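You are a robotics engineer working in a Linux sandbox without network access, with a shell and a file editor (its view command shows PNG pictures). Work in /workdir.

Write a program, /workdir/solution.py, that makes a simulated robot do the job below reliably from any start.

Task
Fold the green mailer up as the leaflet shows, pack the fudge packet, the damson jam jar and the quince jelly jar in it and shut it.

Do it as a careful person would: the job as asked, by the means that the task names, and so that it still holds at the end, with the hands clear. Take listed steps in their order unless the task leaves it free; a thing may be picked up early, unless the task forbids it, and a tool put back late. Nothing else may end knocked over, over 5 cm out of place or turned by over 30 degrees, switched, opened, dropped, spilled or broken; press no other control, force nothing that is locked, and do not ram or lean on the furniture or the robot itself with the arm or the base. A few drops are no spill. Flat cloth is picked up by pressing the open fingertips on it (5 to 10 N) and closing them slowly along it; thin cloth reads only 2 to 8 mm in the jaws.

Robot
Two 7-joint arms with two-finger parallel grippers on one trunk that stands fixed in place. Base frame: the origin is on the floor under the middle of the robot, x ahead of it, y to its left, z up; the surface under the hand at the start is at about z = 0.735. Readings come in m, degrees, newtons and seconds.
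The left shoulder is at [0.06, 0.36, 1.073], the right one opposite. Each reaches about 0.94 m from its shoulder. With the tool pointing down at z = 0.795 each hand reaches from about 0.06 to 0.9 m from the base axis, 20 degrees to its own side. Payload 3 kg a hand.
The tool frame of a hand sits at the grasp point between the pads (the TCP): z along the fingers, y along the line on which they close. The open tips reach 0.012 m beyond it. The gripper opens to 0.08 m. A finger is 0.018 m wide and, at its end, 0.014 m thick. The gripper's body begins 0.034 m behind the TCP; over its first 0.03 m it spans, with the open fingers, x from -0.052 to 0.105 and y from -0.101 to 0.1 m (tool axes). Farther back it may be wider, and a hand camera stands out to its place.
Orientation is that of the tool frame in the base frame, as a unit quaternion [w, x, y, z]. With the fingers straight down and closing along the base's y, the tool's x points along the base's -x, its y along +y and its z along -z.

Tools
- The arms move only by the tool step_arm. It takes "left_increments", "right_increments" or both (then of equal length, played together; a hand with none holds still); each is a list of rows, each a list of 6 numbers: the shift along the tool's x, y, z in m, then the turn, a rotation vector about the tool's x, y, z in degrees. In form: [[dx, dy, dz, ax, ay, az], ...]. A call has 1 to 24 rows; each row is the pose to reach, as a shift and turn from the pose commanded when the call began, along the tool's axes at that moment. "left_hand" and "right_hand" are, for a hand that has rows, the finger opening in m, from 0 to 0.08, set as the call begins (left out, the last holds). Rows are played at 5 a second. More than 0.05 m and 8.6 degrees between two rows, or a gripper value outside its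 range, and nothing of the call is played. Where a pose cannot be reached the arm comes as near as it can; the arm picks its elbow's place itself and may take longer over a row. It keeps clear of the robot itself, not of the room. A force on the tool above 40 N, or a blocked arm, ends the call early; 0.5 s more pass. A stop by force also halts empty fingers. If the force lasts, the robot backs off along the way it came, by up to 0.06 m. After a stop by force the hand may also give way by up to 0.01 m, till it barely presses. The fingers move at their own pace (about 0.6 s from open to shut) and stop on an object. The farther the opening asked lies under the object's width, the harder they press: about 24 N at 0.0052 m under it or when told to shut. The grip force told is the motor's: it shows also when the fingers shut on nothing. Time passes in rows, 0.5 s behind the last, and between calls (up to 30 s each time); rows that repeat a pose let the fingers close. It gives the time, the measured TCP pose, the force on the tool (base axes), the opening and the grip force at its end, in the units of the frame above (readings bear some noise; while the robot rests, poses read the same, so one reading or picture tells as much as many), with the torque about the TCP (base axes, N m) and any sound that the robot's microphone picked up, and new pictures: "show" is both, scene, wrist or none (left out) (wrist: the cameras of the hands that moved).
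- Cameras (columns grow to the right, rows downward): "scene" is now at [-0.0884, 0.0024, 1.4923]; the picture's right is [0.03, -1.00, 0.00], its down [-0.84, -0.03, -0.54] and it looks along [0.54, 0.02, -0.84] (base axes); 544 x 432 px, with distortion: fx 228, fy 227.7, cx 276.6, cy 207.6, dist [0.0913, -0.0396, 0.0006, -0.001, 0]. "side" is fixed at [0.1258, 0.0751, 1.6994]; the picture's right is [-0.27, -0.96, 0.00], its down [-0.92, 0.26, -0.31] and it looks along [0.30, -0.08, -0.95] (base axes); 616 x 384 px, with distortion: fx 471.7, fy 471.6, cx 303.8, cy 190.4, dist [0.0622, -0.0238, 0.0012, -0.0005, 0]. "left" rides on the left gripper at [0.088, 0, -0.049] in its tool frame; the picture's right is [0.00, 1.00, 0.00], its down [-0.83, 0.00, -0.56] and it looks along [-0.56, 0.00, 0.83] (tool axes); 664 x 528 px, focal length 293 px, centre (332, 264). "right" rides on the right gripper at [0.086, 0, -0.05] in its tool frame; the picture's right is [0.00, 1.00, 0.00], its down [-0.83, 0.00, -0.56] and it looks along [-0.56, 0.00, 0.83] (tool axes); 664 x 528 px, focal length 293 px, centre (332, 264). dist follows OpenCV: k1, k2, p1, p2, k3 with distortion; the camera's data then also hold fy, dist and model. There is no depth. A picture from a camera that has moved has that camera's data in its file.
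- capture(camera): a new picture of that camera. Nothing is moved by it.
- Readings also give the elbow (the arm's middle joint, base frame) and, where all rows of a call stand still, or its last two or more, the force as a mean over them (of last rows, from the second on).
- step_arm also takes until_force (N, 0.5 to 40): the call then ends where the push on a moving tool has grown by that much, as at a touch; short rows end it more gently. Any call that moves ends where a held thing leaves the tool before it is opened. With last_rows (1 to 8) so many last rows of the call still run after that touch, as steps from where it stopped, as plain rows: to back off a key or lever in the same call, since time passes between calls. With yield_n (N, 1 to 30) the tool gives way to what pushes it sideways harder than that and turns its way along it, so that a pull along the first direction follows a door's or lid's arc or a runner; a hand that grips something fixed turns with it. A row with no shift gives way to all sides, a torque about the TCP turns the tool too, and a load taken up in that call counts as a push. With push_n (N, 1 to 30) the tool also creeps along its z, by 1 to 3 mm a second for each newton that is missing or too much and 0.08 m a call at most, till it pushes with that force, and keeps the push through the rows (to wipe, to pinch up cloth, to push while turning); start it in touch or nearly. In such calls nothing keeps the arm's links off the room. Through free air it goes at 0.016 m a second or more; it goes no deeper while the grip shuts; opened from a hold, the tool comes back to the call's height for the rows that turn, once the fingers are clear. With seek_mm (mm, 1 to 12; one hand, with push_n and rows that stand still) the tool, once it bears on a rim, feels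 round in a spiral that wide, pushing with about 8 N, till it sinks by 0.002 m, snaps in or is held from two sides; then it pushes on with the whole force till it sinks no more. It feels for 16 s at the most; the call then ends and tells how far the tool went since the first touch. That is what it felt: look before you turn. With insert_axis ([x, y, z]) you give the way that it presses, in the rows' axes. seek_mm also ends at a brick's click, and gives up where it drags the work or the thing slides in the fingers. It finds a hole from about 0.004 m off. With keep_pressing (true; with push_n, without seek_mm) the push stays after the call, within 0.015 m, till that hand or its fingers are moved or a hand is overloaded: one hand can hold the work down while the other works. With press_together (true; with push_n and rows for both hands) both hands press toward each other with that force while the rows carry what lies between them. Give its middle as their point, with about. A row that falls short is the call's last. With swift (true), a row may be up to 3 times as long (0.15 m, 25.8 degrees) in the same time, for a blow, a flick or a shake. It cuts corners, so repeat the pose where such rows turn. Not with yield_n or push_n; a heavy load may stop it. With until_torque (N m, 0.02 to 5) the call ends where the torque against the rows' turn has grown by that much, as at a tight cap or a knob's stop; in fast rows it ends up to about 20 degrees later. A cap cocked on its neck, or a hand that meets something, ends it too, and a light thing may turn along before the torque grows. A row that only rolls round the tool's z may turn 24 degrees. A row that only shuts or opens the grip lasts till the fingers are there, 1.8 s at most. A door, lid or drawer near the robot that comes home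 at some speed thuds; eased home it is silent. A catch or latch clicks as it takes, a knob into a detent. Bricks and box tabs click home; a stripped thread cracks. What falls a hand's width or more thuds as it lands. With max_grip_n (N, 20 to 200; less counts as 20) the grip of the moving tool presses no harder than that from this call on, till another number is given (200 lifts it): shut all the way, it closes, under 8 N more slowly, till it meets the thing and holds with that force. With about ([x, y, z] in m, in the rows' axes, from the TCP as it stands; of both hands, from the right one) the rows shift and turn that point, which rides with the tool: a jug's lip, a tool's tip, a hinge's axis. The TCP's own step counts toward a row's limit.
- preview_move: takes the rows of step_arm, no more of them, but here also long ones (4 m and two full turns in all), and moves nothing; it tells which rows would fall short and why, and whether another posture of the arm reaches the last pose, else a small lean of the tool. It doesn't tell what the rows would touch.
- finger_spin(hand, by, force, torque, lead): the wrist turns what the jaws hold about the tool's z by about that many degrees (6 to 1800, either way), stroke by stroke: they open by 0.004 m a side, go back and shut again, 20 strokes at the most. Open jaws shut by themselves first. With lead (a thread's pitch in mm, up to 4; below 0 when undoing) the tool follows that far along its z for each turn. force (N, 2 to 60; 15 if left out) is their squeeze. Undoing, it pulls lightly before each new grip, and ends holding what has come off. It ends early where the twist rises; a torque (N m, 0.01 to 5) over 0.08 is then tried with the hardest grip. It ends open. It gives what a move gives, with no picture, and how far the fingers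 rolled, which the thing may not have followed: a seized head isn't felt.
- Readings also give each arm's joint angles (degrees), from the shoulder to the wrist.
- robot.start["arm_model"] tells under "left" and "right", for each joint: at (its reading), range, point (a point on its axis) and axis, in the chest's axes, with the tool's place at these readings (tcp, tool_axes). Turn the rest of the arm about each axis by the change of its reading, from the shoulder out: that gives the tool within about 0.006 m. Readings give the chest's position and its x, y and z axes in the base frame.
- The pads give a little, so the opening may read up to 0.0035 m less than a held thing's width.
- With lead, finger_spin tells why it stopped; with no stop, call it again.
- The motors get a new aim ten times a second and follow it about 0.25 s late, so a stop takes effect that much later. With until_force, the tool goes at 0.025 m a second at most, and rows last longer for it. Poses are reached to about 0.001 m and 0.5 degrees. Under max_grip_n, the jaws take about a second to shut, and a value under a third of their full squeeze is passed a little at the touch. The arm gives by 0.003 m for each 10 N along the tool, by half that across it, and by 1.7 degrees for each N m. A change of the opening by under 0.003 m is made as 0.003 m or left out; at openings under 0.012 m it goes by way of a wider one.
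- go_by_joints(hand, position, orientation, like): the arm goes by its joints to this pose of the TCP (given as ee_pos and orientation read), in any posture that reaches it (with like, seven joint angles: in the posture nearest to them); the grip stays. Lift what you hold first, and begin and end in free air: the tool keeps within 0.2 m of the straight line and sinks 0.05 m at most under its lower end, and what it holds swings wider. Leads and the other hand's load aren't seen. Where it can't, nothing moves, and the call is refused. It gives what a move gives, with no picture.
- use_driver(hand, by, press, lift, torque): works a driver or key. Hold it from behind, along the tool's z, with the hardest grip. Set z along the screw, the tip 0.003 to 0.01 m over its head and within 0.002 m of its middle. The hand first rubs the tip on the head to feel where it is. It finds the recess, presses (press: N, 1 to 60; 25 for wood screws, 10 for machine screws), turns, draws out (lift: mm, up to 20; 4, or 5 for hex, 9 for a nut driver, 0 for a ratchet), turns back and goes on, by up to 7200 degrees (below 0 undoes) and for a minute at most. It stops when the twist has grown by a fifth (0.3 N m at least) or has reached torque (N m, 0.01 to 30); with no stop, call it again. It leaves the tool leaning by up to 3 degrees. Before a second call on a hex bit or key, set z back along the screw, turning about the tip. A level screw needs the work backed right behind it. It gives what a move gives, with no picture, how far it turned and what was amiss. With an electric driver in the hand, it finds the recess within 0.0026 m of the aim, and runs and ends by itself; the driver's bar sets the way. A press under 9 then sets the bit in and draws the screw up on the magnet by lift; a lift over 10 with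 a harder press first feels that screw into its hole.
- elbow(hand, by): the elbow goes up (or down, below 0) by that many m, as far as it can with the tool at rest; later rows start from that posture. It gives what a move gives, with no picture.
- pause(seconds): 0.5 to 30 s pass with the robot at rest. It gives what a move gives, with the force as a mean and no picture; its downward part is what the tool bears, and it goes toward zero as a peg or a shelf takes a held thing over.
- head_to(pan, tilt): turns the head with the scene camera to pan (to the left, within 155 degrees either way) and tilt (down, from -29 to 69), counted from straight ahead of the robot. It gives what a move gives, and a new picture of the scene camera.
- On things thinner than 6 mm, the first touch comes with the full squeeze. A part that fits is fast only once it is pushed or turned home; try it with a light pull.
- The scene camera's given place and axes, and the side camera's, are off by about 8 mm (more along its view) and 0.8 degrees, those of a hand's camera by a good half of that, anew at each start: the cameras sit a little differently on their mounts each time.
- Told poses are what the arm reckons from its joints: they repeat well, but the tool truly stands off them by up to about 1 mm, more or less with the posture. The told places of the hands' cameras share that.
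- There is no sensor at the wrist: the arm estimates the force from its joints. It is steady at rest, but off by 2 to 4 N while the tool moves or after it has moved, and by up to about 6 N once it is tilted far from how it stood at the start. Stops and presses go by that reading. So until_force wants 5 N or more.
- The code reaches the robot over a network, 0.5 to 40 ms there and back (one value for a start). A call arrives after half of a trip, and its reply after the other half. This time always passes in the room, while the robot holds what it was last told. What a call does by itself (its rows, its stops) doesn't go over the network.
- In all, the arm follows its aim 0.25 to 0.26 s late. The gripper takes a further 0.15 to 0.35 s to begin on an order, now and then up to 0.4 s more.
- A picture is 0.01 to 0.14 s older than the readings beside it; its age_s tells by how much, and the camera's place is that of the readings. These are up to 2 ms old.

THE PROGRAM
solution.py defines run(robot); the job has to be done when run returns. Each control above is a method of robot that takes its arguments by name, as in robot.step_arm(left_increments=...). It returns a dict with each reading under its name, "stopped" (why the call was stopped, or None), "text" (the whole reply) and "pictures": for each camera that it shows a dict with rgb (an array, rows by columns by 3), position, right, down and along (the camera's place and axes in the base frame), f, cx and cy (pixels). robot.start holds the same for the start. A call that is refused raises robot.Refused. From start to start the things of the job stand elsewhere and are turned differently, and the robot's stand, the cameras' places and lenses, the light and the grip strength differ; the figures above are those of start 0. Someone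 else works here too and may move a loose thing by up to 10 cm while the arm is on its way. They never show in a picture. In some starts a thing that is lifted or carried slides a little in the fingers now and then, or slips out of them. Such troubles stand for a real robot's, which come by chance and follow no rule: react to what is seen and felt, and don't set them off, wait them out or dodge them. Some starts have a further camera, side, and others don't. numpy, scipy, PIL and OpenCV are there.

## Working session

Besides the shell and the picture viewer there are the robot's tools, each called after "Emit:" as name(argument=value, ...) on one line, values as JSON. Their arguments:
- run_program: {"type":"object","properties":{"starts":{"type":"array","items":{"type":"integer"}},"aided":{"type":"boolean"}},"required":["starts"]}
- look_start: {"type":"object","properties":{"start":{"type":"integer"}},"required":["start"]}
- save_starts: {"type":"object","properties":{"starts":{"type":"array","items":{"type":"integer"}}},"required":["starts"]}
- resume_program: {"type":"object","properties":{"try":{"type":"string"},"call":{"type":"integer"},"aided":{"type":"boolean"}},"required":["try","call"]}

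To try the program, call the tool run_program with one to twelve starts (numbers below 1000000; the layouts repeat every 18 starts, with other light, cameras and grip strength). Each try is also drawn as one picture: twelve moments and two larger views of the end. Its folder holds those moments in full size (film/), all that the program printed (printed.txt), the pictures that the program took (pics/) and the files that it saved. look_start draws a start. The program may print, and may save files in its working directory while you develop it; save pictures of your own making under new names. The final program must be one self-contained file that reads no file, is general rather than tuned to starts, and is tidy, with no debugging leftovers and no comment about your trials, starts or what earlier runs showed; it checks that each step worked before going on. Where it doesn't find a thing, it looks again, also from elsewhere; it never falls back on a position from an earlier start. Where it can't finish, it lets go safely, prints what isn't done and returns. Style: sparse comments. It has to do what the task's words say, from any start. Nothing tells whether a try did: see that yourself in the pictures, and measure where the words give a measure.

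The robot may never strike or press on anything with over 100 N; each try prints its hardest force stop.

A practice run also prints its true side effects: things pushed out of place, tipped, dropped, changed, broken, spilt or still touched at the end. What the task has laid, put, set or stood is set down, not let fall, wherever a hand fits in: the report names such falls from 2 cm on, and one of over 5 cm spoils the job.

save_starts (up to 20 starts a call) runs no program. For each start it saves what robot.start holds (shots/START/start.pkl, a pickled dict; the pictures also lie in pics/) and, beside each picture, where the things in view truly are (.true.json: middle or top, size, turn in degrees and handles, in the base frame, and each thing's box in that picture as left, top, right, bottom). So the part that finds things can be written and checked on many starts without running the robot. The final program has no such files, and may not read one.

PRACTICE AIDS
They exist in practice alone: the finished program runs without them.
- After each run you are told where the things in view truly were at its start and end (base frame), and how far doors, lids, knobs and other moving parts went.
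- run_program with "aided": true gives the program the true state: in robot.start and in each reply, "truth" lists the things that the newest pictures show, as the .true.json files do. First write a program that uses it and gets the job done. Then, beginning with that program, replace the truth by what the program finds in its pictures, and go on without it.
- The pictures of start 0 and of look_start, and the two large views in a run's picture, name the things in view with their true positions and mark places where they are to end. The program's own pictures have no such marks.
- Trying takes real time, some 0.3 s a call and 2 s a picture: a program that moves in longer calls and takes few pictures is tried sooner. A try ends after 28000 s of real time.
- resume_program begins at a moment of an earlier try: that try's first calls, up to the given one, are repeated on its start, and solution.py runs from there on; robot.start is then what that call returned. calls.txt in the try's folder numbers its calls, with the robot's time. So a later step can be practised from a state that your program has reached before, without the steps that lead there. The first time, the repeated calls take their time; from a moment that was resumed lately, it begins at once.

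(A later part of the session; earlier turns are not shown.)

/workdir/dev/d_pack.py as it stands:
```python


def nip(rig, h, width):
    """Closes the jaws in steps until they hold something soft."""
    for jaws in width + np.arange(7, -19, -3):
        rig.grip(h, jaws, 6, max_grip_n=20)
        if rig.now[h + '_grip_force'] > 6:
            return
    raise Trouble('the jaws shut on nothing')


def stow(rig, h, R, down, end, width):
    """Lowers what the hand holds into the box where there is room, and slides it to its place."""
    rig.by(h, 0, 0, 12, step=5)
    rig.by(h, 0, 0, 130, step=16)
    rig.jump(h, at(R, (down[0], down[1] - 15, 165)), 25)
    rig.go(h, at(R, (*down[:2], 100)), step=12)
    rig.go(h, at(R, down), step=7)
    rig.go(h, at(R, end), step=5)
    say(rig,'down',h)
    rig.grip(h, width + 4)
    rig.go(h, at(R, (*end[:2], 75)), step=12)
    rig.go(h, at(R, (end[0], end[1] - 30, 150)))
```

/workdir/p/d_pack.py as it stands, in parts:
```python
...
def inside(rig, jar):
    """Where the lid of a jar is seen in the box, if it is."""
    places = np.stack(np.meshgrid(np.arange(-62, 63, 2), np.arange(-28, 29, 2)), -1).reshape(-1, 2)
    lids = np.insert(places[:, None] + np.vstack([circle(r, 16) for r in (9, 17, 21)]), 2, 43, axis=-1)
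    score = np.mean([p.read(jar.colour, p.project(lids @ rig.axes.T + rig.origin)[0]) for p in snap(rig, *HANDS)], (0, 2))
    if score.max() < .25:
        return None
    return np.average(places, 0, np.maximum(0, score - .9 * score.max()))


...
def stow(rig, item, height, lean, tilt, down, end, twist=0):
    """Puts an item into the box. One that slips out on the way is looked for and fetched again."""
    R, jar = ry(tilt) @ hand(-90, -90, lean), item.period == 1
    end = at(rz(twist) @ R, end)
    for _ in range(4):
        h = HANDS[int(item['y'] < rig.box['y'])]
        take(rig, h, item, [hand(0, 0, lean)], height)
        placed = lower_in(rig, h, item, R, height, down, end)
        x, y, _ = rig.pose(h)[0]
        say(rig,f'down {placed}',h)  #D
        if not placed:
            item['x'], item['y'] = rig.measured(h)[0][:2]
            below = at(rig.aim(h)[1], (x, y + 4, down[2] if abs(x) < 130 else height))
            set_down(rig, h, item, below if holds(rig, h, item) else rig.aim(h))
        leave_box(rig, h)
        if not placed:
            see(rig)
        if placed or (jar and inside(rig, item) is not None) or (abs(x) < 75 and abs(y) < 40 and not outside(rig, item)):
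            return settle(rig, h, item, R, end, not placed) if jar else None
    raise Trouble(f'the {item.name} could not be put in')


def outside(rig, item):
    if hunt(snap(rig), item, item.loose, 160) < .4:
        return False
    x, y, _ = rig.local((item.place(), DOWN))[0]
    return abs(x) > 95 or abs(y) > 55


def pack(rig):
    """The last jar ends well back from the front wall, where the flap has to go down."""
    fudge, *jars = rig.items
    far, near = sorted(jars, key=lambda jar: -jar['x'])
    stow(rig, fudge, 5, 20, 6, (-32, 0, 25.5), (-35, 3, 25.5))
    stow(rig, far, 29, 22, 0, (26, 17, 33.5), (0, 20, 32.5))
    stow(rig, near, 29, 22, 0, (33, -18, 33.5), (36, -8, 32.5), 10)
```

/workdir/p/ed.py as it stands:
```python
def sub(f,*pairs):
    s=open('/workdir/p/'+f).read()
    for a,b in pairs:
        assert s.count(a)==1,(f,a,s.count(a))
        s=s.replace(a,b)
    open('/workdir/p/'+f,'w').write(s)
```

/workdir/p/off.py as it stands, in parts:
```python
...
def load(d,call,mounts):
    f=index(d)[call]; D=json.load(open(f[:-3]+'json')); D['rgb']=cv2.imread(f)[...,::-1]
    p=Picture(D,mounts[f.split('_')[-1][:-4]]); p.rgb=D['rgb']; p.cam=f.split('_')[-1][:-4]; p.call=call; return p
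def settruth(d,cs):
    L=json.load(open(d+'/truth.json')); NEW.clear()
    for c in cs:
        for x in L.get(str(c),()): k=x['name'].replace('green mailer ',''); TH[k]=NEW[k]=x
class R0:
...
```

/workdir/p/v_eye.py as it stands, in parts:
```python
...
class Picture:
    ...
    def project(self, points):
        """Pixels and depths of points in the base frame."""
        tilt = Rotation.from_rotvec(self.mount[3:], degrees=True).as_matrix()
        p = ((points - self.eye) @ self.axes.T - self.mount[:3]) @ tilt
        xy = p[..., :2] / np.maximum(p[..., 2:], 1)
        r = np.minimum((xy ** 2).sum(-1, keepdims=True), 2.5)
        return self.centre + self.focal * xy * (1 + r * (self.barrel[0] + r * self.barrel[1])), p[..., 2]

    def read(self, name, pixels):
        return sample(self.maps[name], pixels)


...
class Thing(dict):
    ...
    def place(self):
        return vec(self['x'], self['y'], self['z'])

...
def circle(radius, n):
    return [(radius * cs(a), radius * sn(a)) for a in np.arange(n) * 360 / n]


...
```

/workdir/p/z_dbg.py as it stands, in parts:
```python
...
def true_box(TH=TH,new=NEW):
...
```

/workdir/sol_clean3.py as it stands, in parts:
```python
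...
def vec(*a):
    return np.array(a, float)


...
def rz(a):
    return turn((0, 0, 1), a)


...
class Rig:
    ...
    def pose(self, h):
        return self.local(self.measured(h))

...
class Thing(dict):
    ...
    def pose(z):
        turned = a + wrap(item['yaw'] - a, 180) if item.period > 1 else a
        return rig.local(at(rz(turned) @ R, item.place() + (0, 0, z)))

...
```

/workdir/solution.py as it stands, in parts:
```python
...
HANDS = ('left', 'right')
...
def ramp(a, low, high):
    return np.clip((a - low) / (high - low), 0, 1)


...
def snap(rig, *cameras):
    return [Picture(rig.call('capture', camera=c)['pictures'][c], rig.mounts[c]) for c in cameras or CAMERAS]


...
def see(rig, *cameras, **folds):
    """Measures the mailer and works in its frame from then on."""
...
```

```bash
cd /workdir/p; grep -n -A8 "^def things" v_eye.py; grep -h ' held fud' ../runs/174_start105/log.txt | cut -c1-140; grep 'take' ../runs/174_start105/log.txt | tail -12 | grep -v held | cut -c1-100; cat > t10.py <<'E'
exec(open('/workdir/p/off.py').read())
import builtins; P=builtins.print
def inbox(pictures,item,box,mode):
    local=np.stack(np.meshgrid(np.arange(-62,63,2),np.arange(-28,29,2)),-1).reshape(-1,2)
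    def sc(radii):
        lids=np.insert(local[:,None]+np.vstack([circle(r,16) for r in radii]),2,43,axis=-1)@rz(box['yaw']).T+box.place()
        return np.array([p.read(item.colour,p.project(lids)[0]) for p in pictures])
    a=sc((9,17,21))
    if mode==0: score=a.mean((0,2))
    if mode==1: score=a.min(0).mean(1)
    if mode==2: score=np.sqrt(a.prod(0)).mean(1)
    if mode==3: score=a.mean((0,2))-.5*sc((26,)).mean((0,2))
    if mode==4: score=a.min(0).mean(1)-.5*sc((26,)).min(0).mean(1)
    if mode==5: score=np.sqrt(np.minimum(1,2*a).prod(0)).mean(1)
    if mode==6: score=np.minimum(1,2.5*a).min(0).mean(1)
    if mode==7: score=np.minimum(1,2.5*a).mean((0,2))
    w=np.maximum(0,score-.9*score.max())
    return score.max(),(w@local/max(w.sum(),1e-9))[:2]
E={}; OUT={}
for d in sorted(glob.glob('/workdir/runs/17[034]_*')):
    try: r=R0(d,'crease_wings')
    except Exception: continue
    marks=[int(l.split()[0]) for l in open(d+'/log.txt') if ' in back' in l]
    for c in marks:
        ps=[load(d,k,r.mounts) for k in (c-2,c-1)]; settruth(d,(c-2,c-1,c)); pose,f=true_box()
        r.box.update(x=pose[0],y=pose[1],yaw=pose[2])
        for it in r.items[1:]:
            x=TH.get(it.name); t=(rz(-r.box['yaw'])@(vec(*x['centre'])*1000-r.box.place()))[:2]
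            for m in range(8):
                q,xy=inbox(ps,it,r.box,m)
                if abs(t[0])<80: E.setdefault((m,it.name[:3],t[0]>15),[]).append((q,*(xy-t)))
                else: OUT.setdefault((m,it.name[:3]),[]).append(q)
for k in sorted(E):
    a=np.array(E[k]); P(k[0],k[1],'near' if k[2] else 'far ',len(a),f'qmin {a[:,0].min():.2f} out {max(OUT[k[:2]]):.2f}  x {a[:,1].mean():.1f}±{a[:,1].std():.1f}  y {a[:,2].mean():.1f}±{a[:,2].std():.1f} [{a[:,2].min():.1f},{a[:,2].max():.1f}]')
E
cd /tmp && time python3 /workdir/p/t10.py
```

```text
203:def things():
204-    jar = prism(circle(21.6, 16), 0, 40)
205-    return (Thing('green mailer', 'green', 'card'),
206-            Thing('fudge packet', 'fudge', 'packet', prism(oblong(-39, 39, -21, 21), 0, 19), 180),
207-            Thing('damson jam jar', 'damson', 'jar', jar, 1),
208-            Thing('quince jelly jar', 'quince', 'jar', jar, 1))
367  held fud taken tool [ 4.2 -0.1  7.1] box [-321.4 -104.8   21. ] t 0  tip [-321.9  -99.2   17.5] o40.7 [ 1. -1. -0.] F
372  held fud go52 True tool [ 4.3 -0.3  6.6] box [-230.   -20.4   57. ] t 6  tip [-230.6  -14.4   53.2] o40.7 [3. 0. 1.] F
378  held fud go95 True tool [4.4 0.4 6.1] box [-230.2  -20.1  100. ] t 6  tip [-230.2  -13.9   95.6] o40.7 [ 2. -1. -1.] F
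382  held fud jumped tool [4.7 0.5 6.2] box [-32.9 -16.5  99. ] t 6  tip [-32.9 -10.   94.8] o40.7 [ 1.  0. -2.] F
386  held fud go73 True tool [ 4.7 -0.1  5.9] box [-30.6  -6.3  77. ] t 6  tip [-31.2   0.4  72.6] o40.7 [ 1. -1. -2.] F
390  held fud go26 True tool [4.6 0.1 6.3] box [-30.6  -6.3  30. ] t 6  tip [-31.    0.1  25.9] o40.7 [-0.  1. -1.] F
44 take 60 quince at 355,312 err 1.2,-0.0  
59 take 105 fudge  at 541,-218 err 1.9,-0.2 0.2 
61 take 60 fudge  at 541,-218 err 2.1,0.2 -0.2 
356 take 105 fudge  at 555,-321 err -2.5,0.0 -0.4 
358 take 60 fudge  at 553,-321 err -5.4,0.0 -0.4 
402 take 105 quince at 577,481 err -0.6,0.3  
404 take 60 quince at 576,481 err -2.3,0.3  
462 take 105 damson at 458,478 err -0.2,-0.1  
464 take 60 damson at 456,476 err -2.0,-1.8  
0 dam far  29 qmin 0.62 out 0.00  x 0.2±1.1  y -0.9±0.6 [-2.0,0.6]
0 dam near 24 qmin 0.61 out 0.00  x -0.3±0.9  y 0.1±1.5 [-2.8,2.9]
0 qui far  46 qmin 0.40 out 0.00  x -1.2±1.6  y -1.9±1.5 [-5.2,1.4]
0 qui near 13 qmin 0.36 out 0.00  x 1.2±2.1  y 1.9±2.6 [-2.2,6.6]
1 dam far  29 qmin 0.46 out 0.00  x 0.4±0.9  y 0.0±0.8 [-2.0,1.8]
1 dam near 24 qmin 0.40 out 0.00  x 0.1±0.9  y 0.0±1.6 [-3.2,2.9]
1 qui far  46 qmin 0.25 out 0.00  x 0.6±1.5  y 0.7±2.8 [-3.2,9.1]
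1 qui near 13 qmin 0.07 out 0.00  x 0.3±3.2  y 2.1±3.4 [-3.7,7.3]
2 dam far  29 qmin 0.53 out 0.00  x 0.3±0.9  y -0.1±0.7 [-2.0,1.2]
2 dam near 24 qmin 0.55 out 0.00  x 0.2±0.9  y 0.1±1.6 [-3.1,2.7]
2 qui far  46 qmin 0.31 out 0.00  x 0.4±1.4  y 0.2±2.0 [-3.2,5.5]
2 qui near 13 qmin 0.12 out 0.00  x 1.2±1.4  y 1.3±2.4 [-2.6,4.4]
3 dam far  29 qmin 0.57 out 0.00  x -0.1±1.2  y -1.0±0.6 [-2.3,0.4]
3 dam near 24 qmin 0.55 out 0.00  x 0.0±1.0  y 0.2±1.5 [-2.7,2.9]
3 qui far  46 qmin 0.35 out 0.00  x -0.7±2.3  y -1.6±1.5 [-4.6,1.6]
3 qui near 13 qmin 0.31 out 0.00  x 3.5±2.8  y 2.2±3.1 [-3.0,7.3]
4 dam far  29 qmin 0.46 out 0.00  x 0.4±1.0  y -0.1±0.9 [-2.2,1.8]
4 dam near 24 qmin 0.40 out 0.00  x 0.1±1.0  y 0.0±1.6 [-3.1,2.8]
4 qui far  46 qmin 0.24 out 0.00  x 0.2±1.5  y 0.4±2.2 [-2.9,9.1]
4 qui near 13 qmin 0.07 out 0.00  x 0.5±1.8  y 1.2±2.9 [-3.7,5.2]
5 dam far  29 qmin 0.67 out 0.00  x 0.2±0.8  y -0.1±0.6 [-1.6,1.0]
5 dam near 24 qmin 0.78 out 0.00  x 0.2±0.8  y -0.1±1.1 [-2.6,1.8]
5 qui far  46 qmin 0.46 out 0.00  x 0.1±1.5  y -0.1±1.8 [-3.2,6.1]
5 qui near 13 qmin 0.18 out 0.00  x 1.0±1.5  y 1.3±2.2 [-2.8,3.9]
6 dam far  29 qmin 0.66 out 0.00  x 0.3±0.8  y -0.1±0.6 [-1.5,1.0]
6 dam near 24 qmin 0.77 out 0.00  x 0.2±0.8  y -0.1±1.1 [-2.5,1.8]
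6 qui far  46 qmin 0.45 out 0.00  x 0.3±1.8  y 0.1±2.0 [-3.2,6.1]
6 qui near 13 qmin 0.16 out 0.00  x 0.8±1.4  y 1.2±2.5 [-3.2,5.4]
7 dam far  29 qmin 0.80 out 0.00  x -0.1±0.8  y -0.6±0.5 [-1.8,0.3]
7 dam near 24 qmin 0.87 out 0.00  x -0.1±0.7  y 0.0±1.1 [-2.0,2.3]
7 qui far  46 qmin 0.60 out 0.00  x -0.7±1.1  y -1.7±1.3 [-4.4,1.6]
7 qui near 13 qmin 0.49 out 0.00  x 0.5±1.9  y 1.4±2.2 [-2.1,5.7]
real	0m43.794s
user	0m43.014s
sys	0m0.294s
```

```bash
cd /workdir/p; grep -h ' held fud go26' ../runs/17[34]_*/log.txt | sed 's/.*box \[//; s/\].*//' | awk '{printf "%s ", $2} END{print ""}'; cat > /tmp/e.py <<'E'
exec(open('/workdir/p/ed.py').read())
sub('d_pack.py',
('''    score = np.mean([p.read(jar.colour, p.project(lids @ rig.axes.T + rig.origin)[0]) for p in snap(rig, *HANDS)], (0, 2))
    if score.max() < .25:''','''    seen = [p.read(jar.colour, p.project(lids @ rig.axes.T + rig.origin)[0]) for p in snap(rig, *HANDS)]
    score = ramp(np.array(seen), 0, .4).mean((0, 2))
    if score.max() < .3:'''),
('''    """Where the lid of a jar is seen in the box, if it is."""
''','''    """Where the lid of a jar is seen in the box, if it is."""
    see(rig)
'''),
('''        if not placed:
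            see(rig)
        if placed or (jar''','''        if placed or (jar'''),
('''def outside(rig, item):
''','''def outside(rig, item):
    see(rig)
'''),
('''(-32, 0, 25.5), (-35, 3, 25.5))''','''(-32, 1.5, 25.5), (-35, 7.5, 25.5))'''),
('''"""The last jar ends well back from the front wall, where the flap has to go down."""''','''"""Everything ends well back from the front wall, where the flap has to go down."""'''))
E
python3 /tmp/e.py; sed -n '25,95p' d_pack.py; ./fin.py; cp ../solution.py ../sol_clean4.py
```

```text
-2.8 -1.4 -0.5 -2.8 -4.8 -0.4 -2.4 0.1 -3.9 -0.4 -1.9 -2.7 -0.9 -6.3 -3.3 1.8 -3.9 -1.5 -2.5 -2.1 
    look(rig,'in',*CAMERAS,only='back')  #D


def inside(rig, jar):
    """Where the lid of a jar is seen in the box, if it is."""
    see(rig)
    places = np.stack(np.meshgrid(np.arange(-62, 63, 2), np.arange(-28, 29, 2)), -1).reshape(-1, 2)
    lids = np.insert(places[:, None] + np.vstack([circle(r, 16) for r in (9, 17, 21)]), 2, 43, axis=-1)
    seen = [p.read(jar.colour, p.project(lids @ rig.axes.T + rig.origin)[0]) for p in snap(rig, *HANDS)]
    score = ramp(np.array(seen), 0, .4).mean((0, 2))
    if score.max() < .3:
        return None
    return np.average(places, 0, np.maximum(0, score - .9 * score.max()))


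def settle(rig, h, jar, R, end, fell):
    """A jar that fell in, or is in the way of the next one or of the flap, is gripped again and slid to its place."""
    for doubtful in fell, False:
        place = inside(rig, jar)
        print('inside', place, end[0][:2])  #D
        if place is None or (not doubtful and abs(place[0] - end[0][0]) < 12 and place[1] > end[0][1] - 3):
            return
        grip = at(R, (np.clip(place[0], -33, 36), np.clip(place[1] + 4, -20, 21), 33.5))
        rig.jump(h, shifted(grip, 0, -30, 120), 25)
        rig.go(h, (grip[0] - 48 * R[:, 2], R), jaws=jar.width + 13, step=20)
        if rig.go(h, grip, step=7, until_force=9, strict=False):
            rig.grip(h, 0, 6)
            say(rig,'regrip',h)  #D
            set_down(rig, h, jar, end if holds(rig, h, jar) else grip)
        leave_box(rig, h)


def stow(rig, item, height, lean, tilt, down, end, twist=0):
    """Puts an item into the box. One that slips out on the way is looked for and fetched again."""
    R, jar = ry(tilt) @ hand(-90, -90, lean), item.period == 1
    end = at(rz(twist) @ R, end)
    for _ in range(4):
        h = HANDS[int(item['y'] < rig.box['y'])]
        take(rig, h, item, [hand(0, 0, lean)], height)
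        placed = lower_in(rig, h, item, R, height, down, end)
        x, y, _ = rig.pose(h)[0]
        say(rig,f'down {placed}',h)  #D
        if not placed:
            item['x'], item['y'] = rig.measured(h)[0][:2]
            below = at(rig.aim(h)[1], (x, y + 4, down[2] if abs(x) < 130 else height))
            set_down(rig, h, item, below if holds(rig, h, item) else rig.aim(h))
        leave_box(rig, h)
        if placed or (jar and inside(rig, item) is not None) or (abs(x) < 75 and abs(y) < 40 and not outside(rig, item)):
            return settle(rig, h, item, R, end, not placed) if jar else None
    raise Trouble(f'the {item.name} could not be put in')


def outside(rig, item):
    see(rig)
    if hunt(snap(rig), item, item.loose, 160) < .4:
        return False
    x, y, _ = rig.local((item.place(), DOWN))[0]
    return abs(x) > 95 or abs(y) > 55


def pack(rig):
    """Everything ends well back from the front wall, where the flap has to go down."""
    fudge, *jars = rig.items
    far, near = sorted(jars, key=lambda jar: -jar['x'])
    stow(rig, fudge, 5, 20, 6, (-32, 1.5, 25.5), (-35, 7.5, 25.5))
    stow(rig, far, 29, 22, 0, (26, 17, 33.5), (0, 20, 32.5))
    stow(rig, near, 29, 22, 0, (33, -18, 33.5), (36, -8, 32.5), 10)
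undefined set()
unused {None, '_', 'run'}
long [] lines 1430 prints 3
```

```bash
cd /workdir/p; sed -i 's/(-32, 1.5, 25.5)/(-32, 2, 25.5)/' d_pack.py; ./fin.py; cp ../solution.py ../sol_clean4.py; grep -c "FORCED\|#D\|truth" ../solution.py
```

```text
undefined set()
unused {None, '_', 'run'}
long [] lines 1430 prints 3
0
```

Emit:
run_program(starts=[111,112,113,114,115,116,117,118,119,120,121,122])

```text
start 111: the program ran to its end; ended at 973 s after 535 calls; force stops 1, the hardest at 40 N; side effects: none; picture: runs/175_start111/film.png
truly, at the start (base frame, m): green mailer middle [0.577, 0.192, 0.736], turned -150.0 degrees; fudge packet middle [0.508, -0.2, 0.744], turned -143.0 degrees; green mailer inside top [0.579, 0.188, 0.738], turned -150.0 degrees; damson jam jar middle [0.594, 0.442, 0.755], turned 93.0 degrees; quince jelly jar middle [0.45, 0.423, 0.755], turned 147.0 degrees; green mailer right lid wing middle [0.569, 0.003, 0.736], turned to 0.0 degrees (shut 90.0, open 0.0); green mailer lid middle [0.657, 0.054, 0.736], turned to -0.0 degrees (shut 90.0, open 0.0); green mailer right back ear middle [0.523, 0.069, 0.736], turned to 0.0 degrees (shut 90.0, open 0.0); green mailer tuck flap middle [0.695, -0.011, 0.736], turned to -0.0 degrees (shut 90.0, open 0.0); green mailer front wall middle [0.536, 0.261, 0.736], turned to 0.0 degrees (shut 90.0, open 0.0); green mailer back wall middle [0.618, 0.122, 0.736], turned to -0.0 degrees (shut 90.0, open 0.0); green mailer left front ear middle [0.631, 0.315, 0.736], turned to -0.0 degrees (shut 90.0, open 0.0); green mailer right front ear middle [0.443, 0.205, 0.736], turned to -0.0 degrees (shut 90.0, open 0.0); green mailer right outer wall middle [0.471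, 0.13, 0.736], turned to -0.0 degrees (shut 90.0, open 0.0); green mailer right wall top middle [0.441, 0.112, 0.736], turned to -0.0 degrees (shut 90.0, open 0.0); green mailer left lid wing middle [0.746, 0.106, 0.736], turned to 0.0 degrees (shut 90.0, open 0.0)
truly, at the end (base frame, m): green mailer middle [0.465, 0.011, 0.736], turned 83.0 degrees; fudge packet middle [0.455, -0.031, 0.747], turned 178.0 degrees; green mailer inside top [0.461, 0.011, 0.738], turned 83.0 degrees; damson jam jar middle [0.445, 0.012, 0.758], turned 42.0 degrees; quince jelly jar middle [0.479, 0.043, 0.758], turned 104.0 degrees; green mailer right wall top middle [0.476, 0.098, 0.799], turned to 90.5 degrees (shut 90.0, open 0.0); green mailer left wall top middle [0.455, -0.076, 0.799], turned to 90.4 degrees (shut 90.0, open 0.0); green mailer right outer wall middle [0.476, 0.101, 0.768], turned to 89.6 degrees (shut 90.0, open 0.0); green mailer right back ear middle [0.449, 0.101, 0.766], turned to 89.4 degrees (shut 90.0, open 0.0); green mailer left outer wall middle [0.455, -0.08, 0.768], turned to 89.6 degrees (shut 90.0, open 0.0); green mailer left front ear middle [0.483, -0.08, 0.767], turned to 89.4 degrees (shut 90.0, open 0.0); green mailer right inner wall middle [0.475, 0.094, 0.769], turned to 88.8 degrees (shut 90.0, open 0.0); green mailer right lid wing middle [0.473, 0.088, 0.774], turned to 93.9 degrees (shut 90.0, open 0.0); green mailer left lid wing middle [0.454, -0.068, 0.774], turned to 91.1 degrees (shut 90.0, open 0.0); green mailer left inner wall middle [0.455, -0.073, 0.769], turned to 88.9 degrees (shut 90.0, open 0.0); green mailer right front ear middle [0.503, 0.094, 0.767], turned to 89.9 degrees (shut 90.0, open 0.0)
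truly, parts that move: green mailer right lid wing turns from 90 (shut) to 0 (open) degrees: 0 at the start, 0 to 172 on the way, 93.9 at the end; green mailer lid turns from 90 (shut) to 0 (open) degrees: -0 at the start, -1.8 to 91.5 on the way, 91.5 at the end; green mailer right back ear turns from 90 (shut) to 0 (open) degrees: 0 at the start, 0 to 134.1 on the way, 89.4 at the end; green mailer tuck flap turns from 90 (shut) to 0 (open) degrees: -0 at the start, -0.3 to 115.8 on the way, 88.1 at the end; green mailer front wall turns from 90 (shut) to 0 (open) degrees: 0 at the start, -13.2 to 105.1 on the way, 89.2 at the end; green mailer back wall turns from 90 (shut) to 0 (open) degrees: -0 at the start, -0 to 115 on the way, 91.2 at the end; green mailer left front ear turns from 90 (shut) to 0 (open) degrees: -0 at the start, -0 to 154 on the way, 89.4 at the end; green mailer right front ear turns from 90 (shut) to 0 (open) degrees: -0 at the start, -0 to 156.2 on the way, 89.9 at the end
The mailer is folded, packed and shut.

start 112: the program ran to its end; ended at 934 s after 515 calls; force stops 0; side effects: treat fudge broken; picture: runs/175_start112/film.png
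truly, at the start (base frame, m): green mailer middle [0.458, 0.042, 0.736], turned 40.0 degrees; fudge packet middle [0.344, -0.242, 0.744], turned 117.0 degrees; green mailer inside top [0.455, 0.046, 0.738], turned 40.0 degrees; damson jam jar middle [0.414, 0.286, 0.755], turned -87.0 degrees; quince jelly jar middle [0.563, 0.285, 0.755], turned -8.0 degrees; green mailer right lid wing middle [0.435, 0.23, 0.736], turned to 0.0 degrees (shut 90.0, open 0.0); green mailer right back ear middle [0.491, 0.173, 0.736], turned to 0.0 degrees (shut 90.0, open 0.0); green mailer front wall middle [0.509, -0.019, 0.736], turned to 0.0 degrees (shut 90.0, open 0.0); green mailer right front ear middle [0.592, 0.051, 0.736], turned to -0.0 degrees (shut 90.0, open 0.0); green mailer right inner wall middle [0.605, 0.164, 0.736], turned to -0.0 degrees (shut 90.0, open 0.0); green mailer right wall top middle [0.579, 0.143, 0.736], turned to -0.0 degrees (shut 90.0, open 0.0); green mailer right outer wall middle [0.552, 0.121, 0.736], turned to -0.0 degrees (shut 90.0, open 0.0); leaflet middle [0.863, 0.07, 0.868], turned -96.0 degrees; green mailer lid middle [0.356, 0.165, 0.736], turned to -0.0 degrees (shut 90.0, open 0.0); green mailer left front ear middle [0.424, -0.088, 0.736], turned to -0.0 degrees (shut 90.0, open 0.0); green mailer back wall middle [0.406, 0.105, 0.736], turned to -0.0 degrees (shut 90.0, open 0.0)
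truly, at the end (base frame, m): green mailer middle [0.459, 0.011, 0.736], turned 86.0 degrees; fudge packet middle [0.448, -0.029, 0.747], turned 176.0 degrees; green mailer inside top [0.455, 0.011, 0.738], turned 86.0 degrees; damson jam jar middle [0.476, 0.043, 0.758], turned -128.0 degrees; quince jelly jar middle [0.441, 0.013, 0.758], turned -14.0 degrees; green mailer right wall top middle [0.465, 0.098, 0.799], turned to 90.5 degrees (shut 90.0, open 0.0); green mailer left wall top middle [0.453, -0.076, 0.8], turned to 89.0 degrees (shut 90.0, open 0.0); green mailer right outer wall middle [0.466, 0.102, 0.768], turned to 89.6 degrees (shut 90.0, open 0.0); green mailer left outer wall middle [0.452, -0.08, 0.768], turned to 89.6 degrees (shut 90.0, open 0.0); green mailer left front ear middle [0.481, -0.078, 0.767], turned to 89.4 degrees (shut 90.0, open 0.0); green mailer right inner wall middle [0.465, 0.095, 0.769], turned to 88.9 degrees (shut 90.0, open 0.0); green mailer right back ear middle [0.439, 0.1, 0.766], turned to 89.4 degrees (shut 90.0, open 0.0); green mailer right lid wing middle [0.463, 0.089, 0.774], turned to 94.2 degrees (shut 90.0, open 0.0); green mailer right front ear middle [0.493, 0.096, 0.767], turned to 89.4 degrees (shut 90.0, open 0.0); green mailer left inner wall middle [0.453, -0.073, 0.769], turned to 90.4 degrees (shut 90.0, open 0.0); green mailer left lid wing middle [0.451, -0.067, 0.774], turned to 92.3 degrees (shut 90.0, open 0.0)
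truly, parts that move: green mailer right lid wing turns from 90 (shut) to 0 (open) degrees: 0 at the start, 0 to 172 on the way, 94.2 at the end; green mailer right back ear turns from 90 (shut) to 0 (open) degrees: 0 at the start, 0 to 133.5 on the way, 89.4 at the end; green mailer front wall turns from 90 (shut) to 0 (open) degrees: 0 at the start, -13.9 to 105.5 on the way, 89.2 at the end; green mailer right front ear turns from 90 (shut) to 0 (open) degrees: -0 at the start, -0 to 156 on the way, 89.4 at the end; green mailer right inner wall turns from 90 (shut) to 0 (open) degrees: -0 at the start, -0 to 113.3 on the way, 88.9 at the end; green mailer right wall top turns from 90 (shut) to 0 (open) degrees: -0 at the start, -0 to 99.2 on the way, 90.5 at the end; green mailer right outer wall turns from 90 (shut) to 0 (open) degrees: -0 at the start, -0 to 112 on the way, 89.6 at the end; green mailer lid turns from 90 (shut) to 0 (open) degrees: -0 at the start, -2 to 91.5 on the way, 91.5 at the end
The mailer is folded, packed and shut.

start 113: the program ran to its end; ended at 949 s after 520 calls; force stops 0; side effects: none; picture: runs/175_start113/film.png
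truly, at the start (base frame, m): green mailer middle [0.445, 0.077, 0.736], turned 137.0 degrees; fudge packet middle [0.32, -0.264, 0.744], turned 107.0 degrees; green mailer inside top [0.443, 0.074, 0.738], turned 137.0 degrees; damson jam jar middle [0.309, 0.464, 0.755], turned 128.0 degrees; quince jelly jar middle [0.446, 0.378, 0.755], turned -121.0 degrees; leaflet middle [0.779, 0.13, 0.868], turned -84.0 degrees; green mailer left inner wall middle [0.585, -0.054, 0.736], turned to -0.0 degrees (shut 90.0, open 0.0); green mailer left wall top middle [0.56, -0.031, 0.736], turned to -0.0 degrees (shut 90.0, open 0.0); green mailer right front ear middle [0.42, 0.209, 0.736], turned to -0.0 degrees (shut 90.0, open 0.0); green mailer left front ear middle [0.579, 0.06, 0.736], turned to -0.0 degrees (shut 90.0, open 0.0); green mailer left outer wall middle [0.535, -0.007, 0.736], turned to -0.0 degrees (shut 90.0, open 0.0); green mailer front wall middle [0.5, 0.136, 0.736], turned to 0.0 degrees (shut 90.0, open 0.0); green mailer left back ear middle [0.471, -0.055, 0.736], turned to 0.0 degrees (shut 90.0, open 0.0); green mailer right wall top middle [0.331, 0.185, 0.736], turned to -0.0 degrees (shut 90.0, open 0.0); green mailer right outer wall middle [0.356, 0.161, 0.736], turned to -0.0 degrees (shut 90.0, open 0.0); green mailer right inner wall middle [0.306, 0.208, 0.736], turned to -0.0 degrees (shut 90.0, open 0.0)
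truly, at the end (base frame, m): green mailer middle [0.466, 0.014, 0.736], turned 87.0 degrees; fudge packet middle [0.456, -0.03, 0.747], turned 178.0 degrees; green mailer inside top [0.462, 0.014, 0.738], turned 87.0 degrees; damson jam jar middle [0.476, 0.045, 0.758], turned 89.0 degrees; quince jelly jar middle [0.444, 0.013, 0.758], turned -169.0 degrees; green mailer right wall top middle [0.471, 0.101, 0.8], turned to 90.2 degrees (shut 90.0, open 0.0); green mailer left wall top middle [0.461, -0.074, 0.799], turned to 93.2 degrees (shut 90.0, open 0.0); green mailer right outer wall middle [0.471, 0.105, 0.768], turned to 89.6 degrees (shut 90.0, open 0.0); green mailer right inner wall middle [0.47, 0.098, 0.769], turned to 89.2 degrees (shut 90.0, open 0.0); green mailer right back ear middle [0.444, 0.103, 0.766], turned to 89.4 degrees (shut 90.0, open 0.0); green mailer right lid wing middle [0.468, 0.092, 0.774], turned to 94.3 degrees (shut 90.0, open 0.0); green mailer right front ear middle [0.498, 0.1, 0.767], turned to 89.6 degrees (shut 90.0, open 0.0); green mailer left outer wall middle [0.461, -0.077, 0.768], turned to 89.6 degrees (shut 90.0, open 0.0); green mailer left front ear middle [0.489, -0.075, 0.767], turned to 89.4 degrees (shut 90.0, open 0.0); green mailer left lid wing middle [0.46, -0.065, 0.774], turned to 91.7 degrees (shut 90.0, open 0.0); green mailer left inner wall middle [0.461, -0.07, 0.768], turned to 86.1 degrees (shut 90.0, open 0.0)
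truly, parts that move: green mailer left inner wall turns from 90 (shut) to 0 (open) degrees: -0 at the start, -0 to 119 on the way, 86.1 at the end; green mailer left wall top turns from 90 (shut) to 0 (open) degrees: -0 at the start, -0 to 94.3 on the way, 93.2 at the end; green mailer right front ear turns from 90 (shut) to 0 (open) degrees: -0 at the start, -0 to 156.5 on the way, 89.6 at the end; green mailer left front ear turns from 90 (shut) to 0 (open) degrees: -0 at the start, -0 to 156.3 on the way, 89.4 at the end; green mailer left outer wall turns from 90 (shut) to 0 (open) degrees: -0 at the start, -0.1 to 112.6 on the way, 89.6 at the end; green mailer front wall turns from 90 (shut) to 0 (open) degrees: 0 at the start, -13.8 to 104.6 on the way, 89.2 at the end; green mailer left back ear turns from 90 (shut) to 0 (open) degrees: 0 at the start, 0 to 134.7 on the way, 89.4 at the end; green mailer right wall top turns from 90 (shut) to 0 (open) degrees: -0 at the start, -0.2 to 98.9 on the way, 90.2 at the end
The mailer is folded, packed and shut.

start 114: the program ran to its end; ended at 975 s after 542 calls; force stops 0; side effects: none; picture: runs/175_start114/film.png
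truly, at the start (base frame, m): green mailer middle [0.438, 0.028, 0.736], turned -96.0 degrees; fudge packet middle [0.539, -0.376, 0.744], turned 52.0 degrees; green mailer inside top [0.442, 0.028, 0.738], turned -96.0 degrees; damson jam jar middle [0.504, 0.373, 0.755], turned 26.0 degrees; quince jelly jar middle [0.562, 0.22, 0.755], turned -138.0 degrees; leaflet middle [0.855, -0.052, 0.868], turned -74.0 degrees; green mailer right lid wing middle [0.587, -0.089, 0.736], turned to 0.0 degrees (shut 90.0, open 0.0); green mailer tuck flap middle [0.672, 0.005, 0.736], turned to -0.0 degrees (shut 90.0, open 0.0); green mailer right back ear middle [0.506, -0.088, 0.736], turned to 0.0 degrees (shut 90.0, open 0.0); green mailer lid middle [0.597, 0.013, 0.736], turned to -0.0 degrees (shut 90.0, open 0.0); green mailer left inner wall middle [0.457, 0.218, 0.736], turned to -0.0 degrees (shut 90.0, open 0.0); green mailer left wall top middle [0.453, 0.185, 0.736], turned to -0.0 degrees (shut 90.0, open 0.0); green mailer back wall middle [0.519, 0.02, 0.736], turned to -0.0 degrees (shut 90.0, open 0.0); green mailer left back ear middle [0.527, 0.129, 0.736], turned to 0.0 degrees (shut 90.0, open 0.0); green mailer left lid wing middle [0.606, 0.115, 0.736], turned to 0.0 degrees (shut 90.0, open 0.0); green mailer right wall top middle [0.423, -0.129, 0.736], turned to -0.0 degrees (shut 90.0, open 0.0)
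truly, at the end (base frame, m): green mailer middle [0.471, 0.012, 0.736], turned 84.0 degrees; fudge packet middle [0.464, -0.032, 0.747], turned -4.0 degrees; green mailer inside top [0.467, 0.012, 0.738], turned 84.0 degrees; damson jam jar middle [0.49, 0.043, 0.758], turned -14.0 degrees; quince jelly jar middle [0.453, 0.012, 0.758], turned -148.0 degrees; green mailer right wall top middle [0.481, 0.099, 0.799], turned to 90.7 degrees (shut 90.0, open 0.0); green mailer left wall top middle [0.462, -0.075, 0.8], turned to 89.8 degrees (shut 90.0, open 0.0); green mailer right outer wall middle [0.481, 0.103, 0.768], turned to 89.6 degrees (shut 90.0, open 0.0); green mailer right back ear middle [0.454, 0.102, 0.766], turned to 89.4 degrees (shut 90.0, open 0.0); green mailer left outer wall middle [0.462, -0.079, 0.768], turned to 89.6 degrees (shut 90.0, open 0.0); green mailer right inner wall middle [0.48, 0.095, 0.769], turned to 88.7 degrees (shut 90.0, open 0.0); green mailer right lid wing middle [0.478, 0.089, 0.774], turned to 94.9 degrees (shut 90.0, open 0.0); green mailer left front ear middle [0.49, -0.078, 0.767], turned to 89.4 degrees (shut 90.0, open 0.0); green mailer left lid wing middle [0.461, -0.067, 0.774], turned to 90.9 degrees (shut 90.0, open 0.0); green mailer left inner wall middle [0.462, -0.071, 0.769], turned to 89.5 degrees (shut 90.0, open 0.0); green mailer left back ear middle [0.435, -0.072, 0.766], turned to 89.4 degrees (shut 90.0, open 0.0)
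truly, parts that move: green mailer right lid wing turns from 90 (shut) to 0 (open) degrees: 0 at the start, 0 to 172 on the way, 94.9 at the end; green mailer tuck flap turns from 90 (shut) to 0 (open) degrees: -0 at the start, -0.2 to 119.1 on the way, 88.1 at the end; green mailer right back ear turns from 90 (shut) to 0 (open) degrees: 0 at the start, 0 to 133.4 on the way, 89.4 at the end; green mailer lid turns from 90 (shut) to 0 (open) degrees: -0 at the start, -1.7 to 91.5 on the way, 91.5 at the end; green mailer left inner wall turns from 90 (shut) to 0 (open) degrees: -0 at the start, -0 to 117 on the way, 89.5 at the end; green mailer left wall top turns from 90 (shut) to 0 (open) degrees: -0 at the start, -0.1 to 90 on the way, 89.8 at the end; green mailer back wall turns from 90 (shut) to 0 (open) degrees: -0 at the start, -0 to 115 on the way, 91.2 at the end; green mailer left back ear turns from 90 (shut) to 0 (open) degrees: 0 at the start, 0 to 133.6 on the way, 89.4 at the end
The mailer is folded, packed and shut.

start 115: the program ran to its end; ended at 953 s after 512 calls; force stops 0; side effects: none; picture: runs/175_start115/film.png
truly, at the start (base frame, m): green mailer middle [0.478, 0.078, 0.736], turned -85.0 degrees; fudge packet middle [0.514, -0.33, 0.744], turned -1.0 degrees; green mailer inside top [0.482, 0.078, 0.738], turned -85.0 degrees; damson jam jar middle [0.39, 0.253, 0.755], turned -52.0 degrees; quince jelly jar middle [0.541, 0.462, 0.755], turned -59.0 degrees; green mailer right inner wall middle [0.494, -0.113, 0.736], turned to -0.0 degrees (shut 90.0, open 0.0); green mailer right wall top middle [0.491, -0.079, 0.736], turned to -0.0 degrees (shut 90.0, open 0.0); green mailer right outer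 wall middle [0.488, -0.044, 0.736], turned to -0.0 degrees (shut 90.0, open 0.0); green mailer right back ear middle [0.566, -0.024, 0.736], turned to 0.0 degrees (shut 90.0, open 0.0); green mailer left inner wall middle [0.463, 0.268, 0.736], turned to -0.0 degrees (shut 90.0, open 0.0); green mailer left wall top middle [0.466, 0.234, 0.736], turned to -0.0 degrees (shut 90.0, open 0.0); green mailer left outer wall middle [0.468, 0.2, 0.736], turned to -0.0 degrees (shut 90.0, open 0.0); green mailer right lid wing middle [0.645, -0.012, 0.736], turned to 0.0 degrees (shut 90.0, open 0.0); green mailer right front ear middle [0.408, -0.037, 0.736], turned to -0.0 degrees (shut 90.0, open 0.0); green mailer left back ear middle [0.548, 0.192, 0.736], turned to 0.0 degrees (shut 90.0, open 0.0); green mailer left front ear middle [0.391, 0.18, 0.736], turned to -0.0 degrees (shut 90.0, open 0.0)
truly, at the end (base frame, m): green mailer middle [0.467, 0.017, 0.736], turned 85.0 degrees; fudge packet middle [0.463, -0.026, 0.747], turned -4.0 degrees; damson jam jar middle [0.484, 0.05, 0.758], turned -81.0 degrees; quince jelly jar middle [0.449, 0.018, 0.758], turned -60.0 degrees; green mailer right wall top middle [0.475, 0.105, 0.799], turned to 90.5 degrees (shut 90.0, open 0.0); green mailer left wall top middle [0.459, -0.07, 0.8], turned to 90.1 degrees (shut 90.0, open 0.0); green mailer right outer wall middle [0.475, 0.108, 0.768], turned to 89.6 degrees (shut 90.0, open 0.0); green mailer right lid wing middle [0.472, 0.095, 0.774], turned to 93.9 degrees (shut 90.0, open 0.0); green mailer right inner wall middle [0.474, 0.101, 0.769], turned to 88.9 degrees (shut 90.0, open 0.0); green mailer right front ear middle [0.503, 0.102, 0.767], turned to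 89.5 degrees (shut 90.0, open 0.0); green mailer left outer wall middle [0.459, -0.073, 0.768], turned to 89.6 degrees (shut 90.0, open 0.0); green mailer left front ear middle [0.487, -0.072, 0.767], turned to 89.4 degrees (shut 90.0, open 0.0); green mailer left lid wing middle [0.458, -0.062, 0.774], turned to 90.2 degrees (shut 90.0, open 0.0); green mailer left inner wall middle [0.46, -0.066, 0.769], turned to 89.2 degrees (shut 90.0, open 0.0); green mailer left back ear middle [0.432, -0.068, 0.766], turned to 89.4 degrees (shut 90.0, open 0.0); green mailer lid middle [0.467, 0.017, 0.797], turned to 91.5 degrees (shut 90.0, open 0.0)
truly, parts that move: green mailer right inner wall turns from 90 (shut) to 0 (open) degrees: -0 at the start, -0 to 110.5 on the way, 88.9 at the end; green mailer right wall top turns from 90 (shut) to 0 (open) degrees: -0 at the start, -0.1 to 99.1 on the way, 90.5 at the end; green mailer right outer wall turns from 90 (shut) to 0 (open) degrees: -0 at the start, -0 to 113.1 on the way, 89.6 at the end; green mailer right back ear turns from 90 (shut) to 0 (open) degrees: 0 at the start, 0 to 133.9 on the way, 89.4 at the end; green mailer left inner wall turns from 90 (shut) to 0 (open) degrees: -0 at the start, -0 to 115.4 on the way, 89.2 at the end; green mailer left wall top turns from 90 (shut) to 0 (open) degrees: -0 at the start, -0.1 to 90.3 on the way, 90.1 at the end; green mailer left outer wall turns from 90 (shut) to 0 (open) degrees: -0 at the start, -0.1 to 111.8 on the way, 89.6 at the end; green mailer right lid wing turns from 90 (shut) to 0 (open) degrees: 0 at the start, 0 to 172 on the way, 93.9 at the end
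The mailer is folded, packed and shut.

start 116: the program ran to its end; ended at 970 s after 527 calls; force stops 0; side effects: none; picture: runs/175_start116/film.png
truly, at the start (base frame, m): green mailer middle [0.502, 0.127, 0.736], turned 132.0 degrees; fudge packet middle [0.625, -0.184, 0.744], turned -25.0 degrees; green mailer inside top [0.499, 0.125, 0.738], turned 132.0 degrees; damson jam jar middle [0.442, 0.38, 0.755], turned 124.0 degrees; quince jelly jar middle [0.629, 0.329, 0.755], turned 92.0 degrees; green mailer right front ear middle [0.489, 0.261, 0.736], turned to -0.0 degrees (shut 90.0, open 0.0); green mailer left lid wing middle [0.451, -0.055, 0.736], turned to 0.0 degrees (shut 90.0, open 0.0); green mailer left back ear middle [0.515, -0.006, 0.736], turned to 0.0 degrees (shut 90.0, open 0.0); green mailer right inner wall middle [0.375, 0.27, 0.736], turned to -0.0 degrees (shut 90.0, open 0.0); green mailer lid middle [0.383, 0.021, 0.736], turned to -0.0 degrees (shut 90.0, open 0.0); green mailer right wall top middle [0.397, 0.245, 0.736], turned to -0.0 degrees (shut 90.0, open 0.0); green mailer left outer wall middle [0.583, 0.036, 0.736], turned to -0.0 degrees (shut 90.0, open 0.0); green mailer right outer wall middle [0.42, 0.219, 0.736], turned to -0.0 degrees (shut 90.0, open 0.0); green mailer back wall middle [0.441, 0.074, 0.736], turned to -0.0 degrees (shut 90.0, open 0.0); green mailer left wall top middle [0.606, 0.01, 0.736], turned to -0.0 degrees (shut 90.0, open 0.0); green mailer left inner wall middle [0.629, -0.016, 0.736], turned to -0.0 degrees (shut 90.0, open 0.0)
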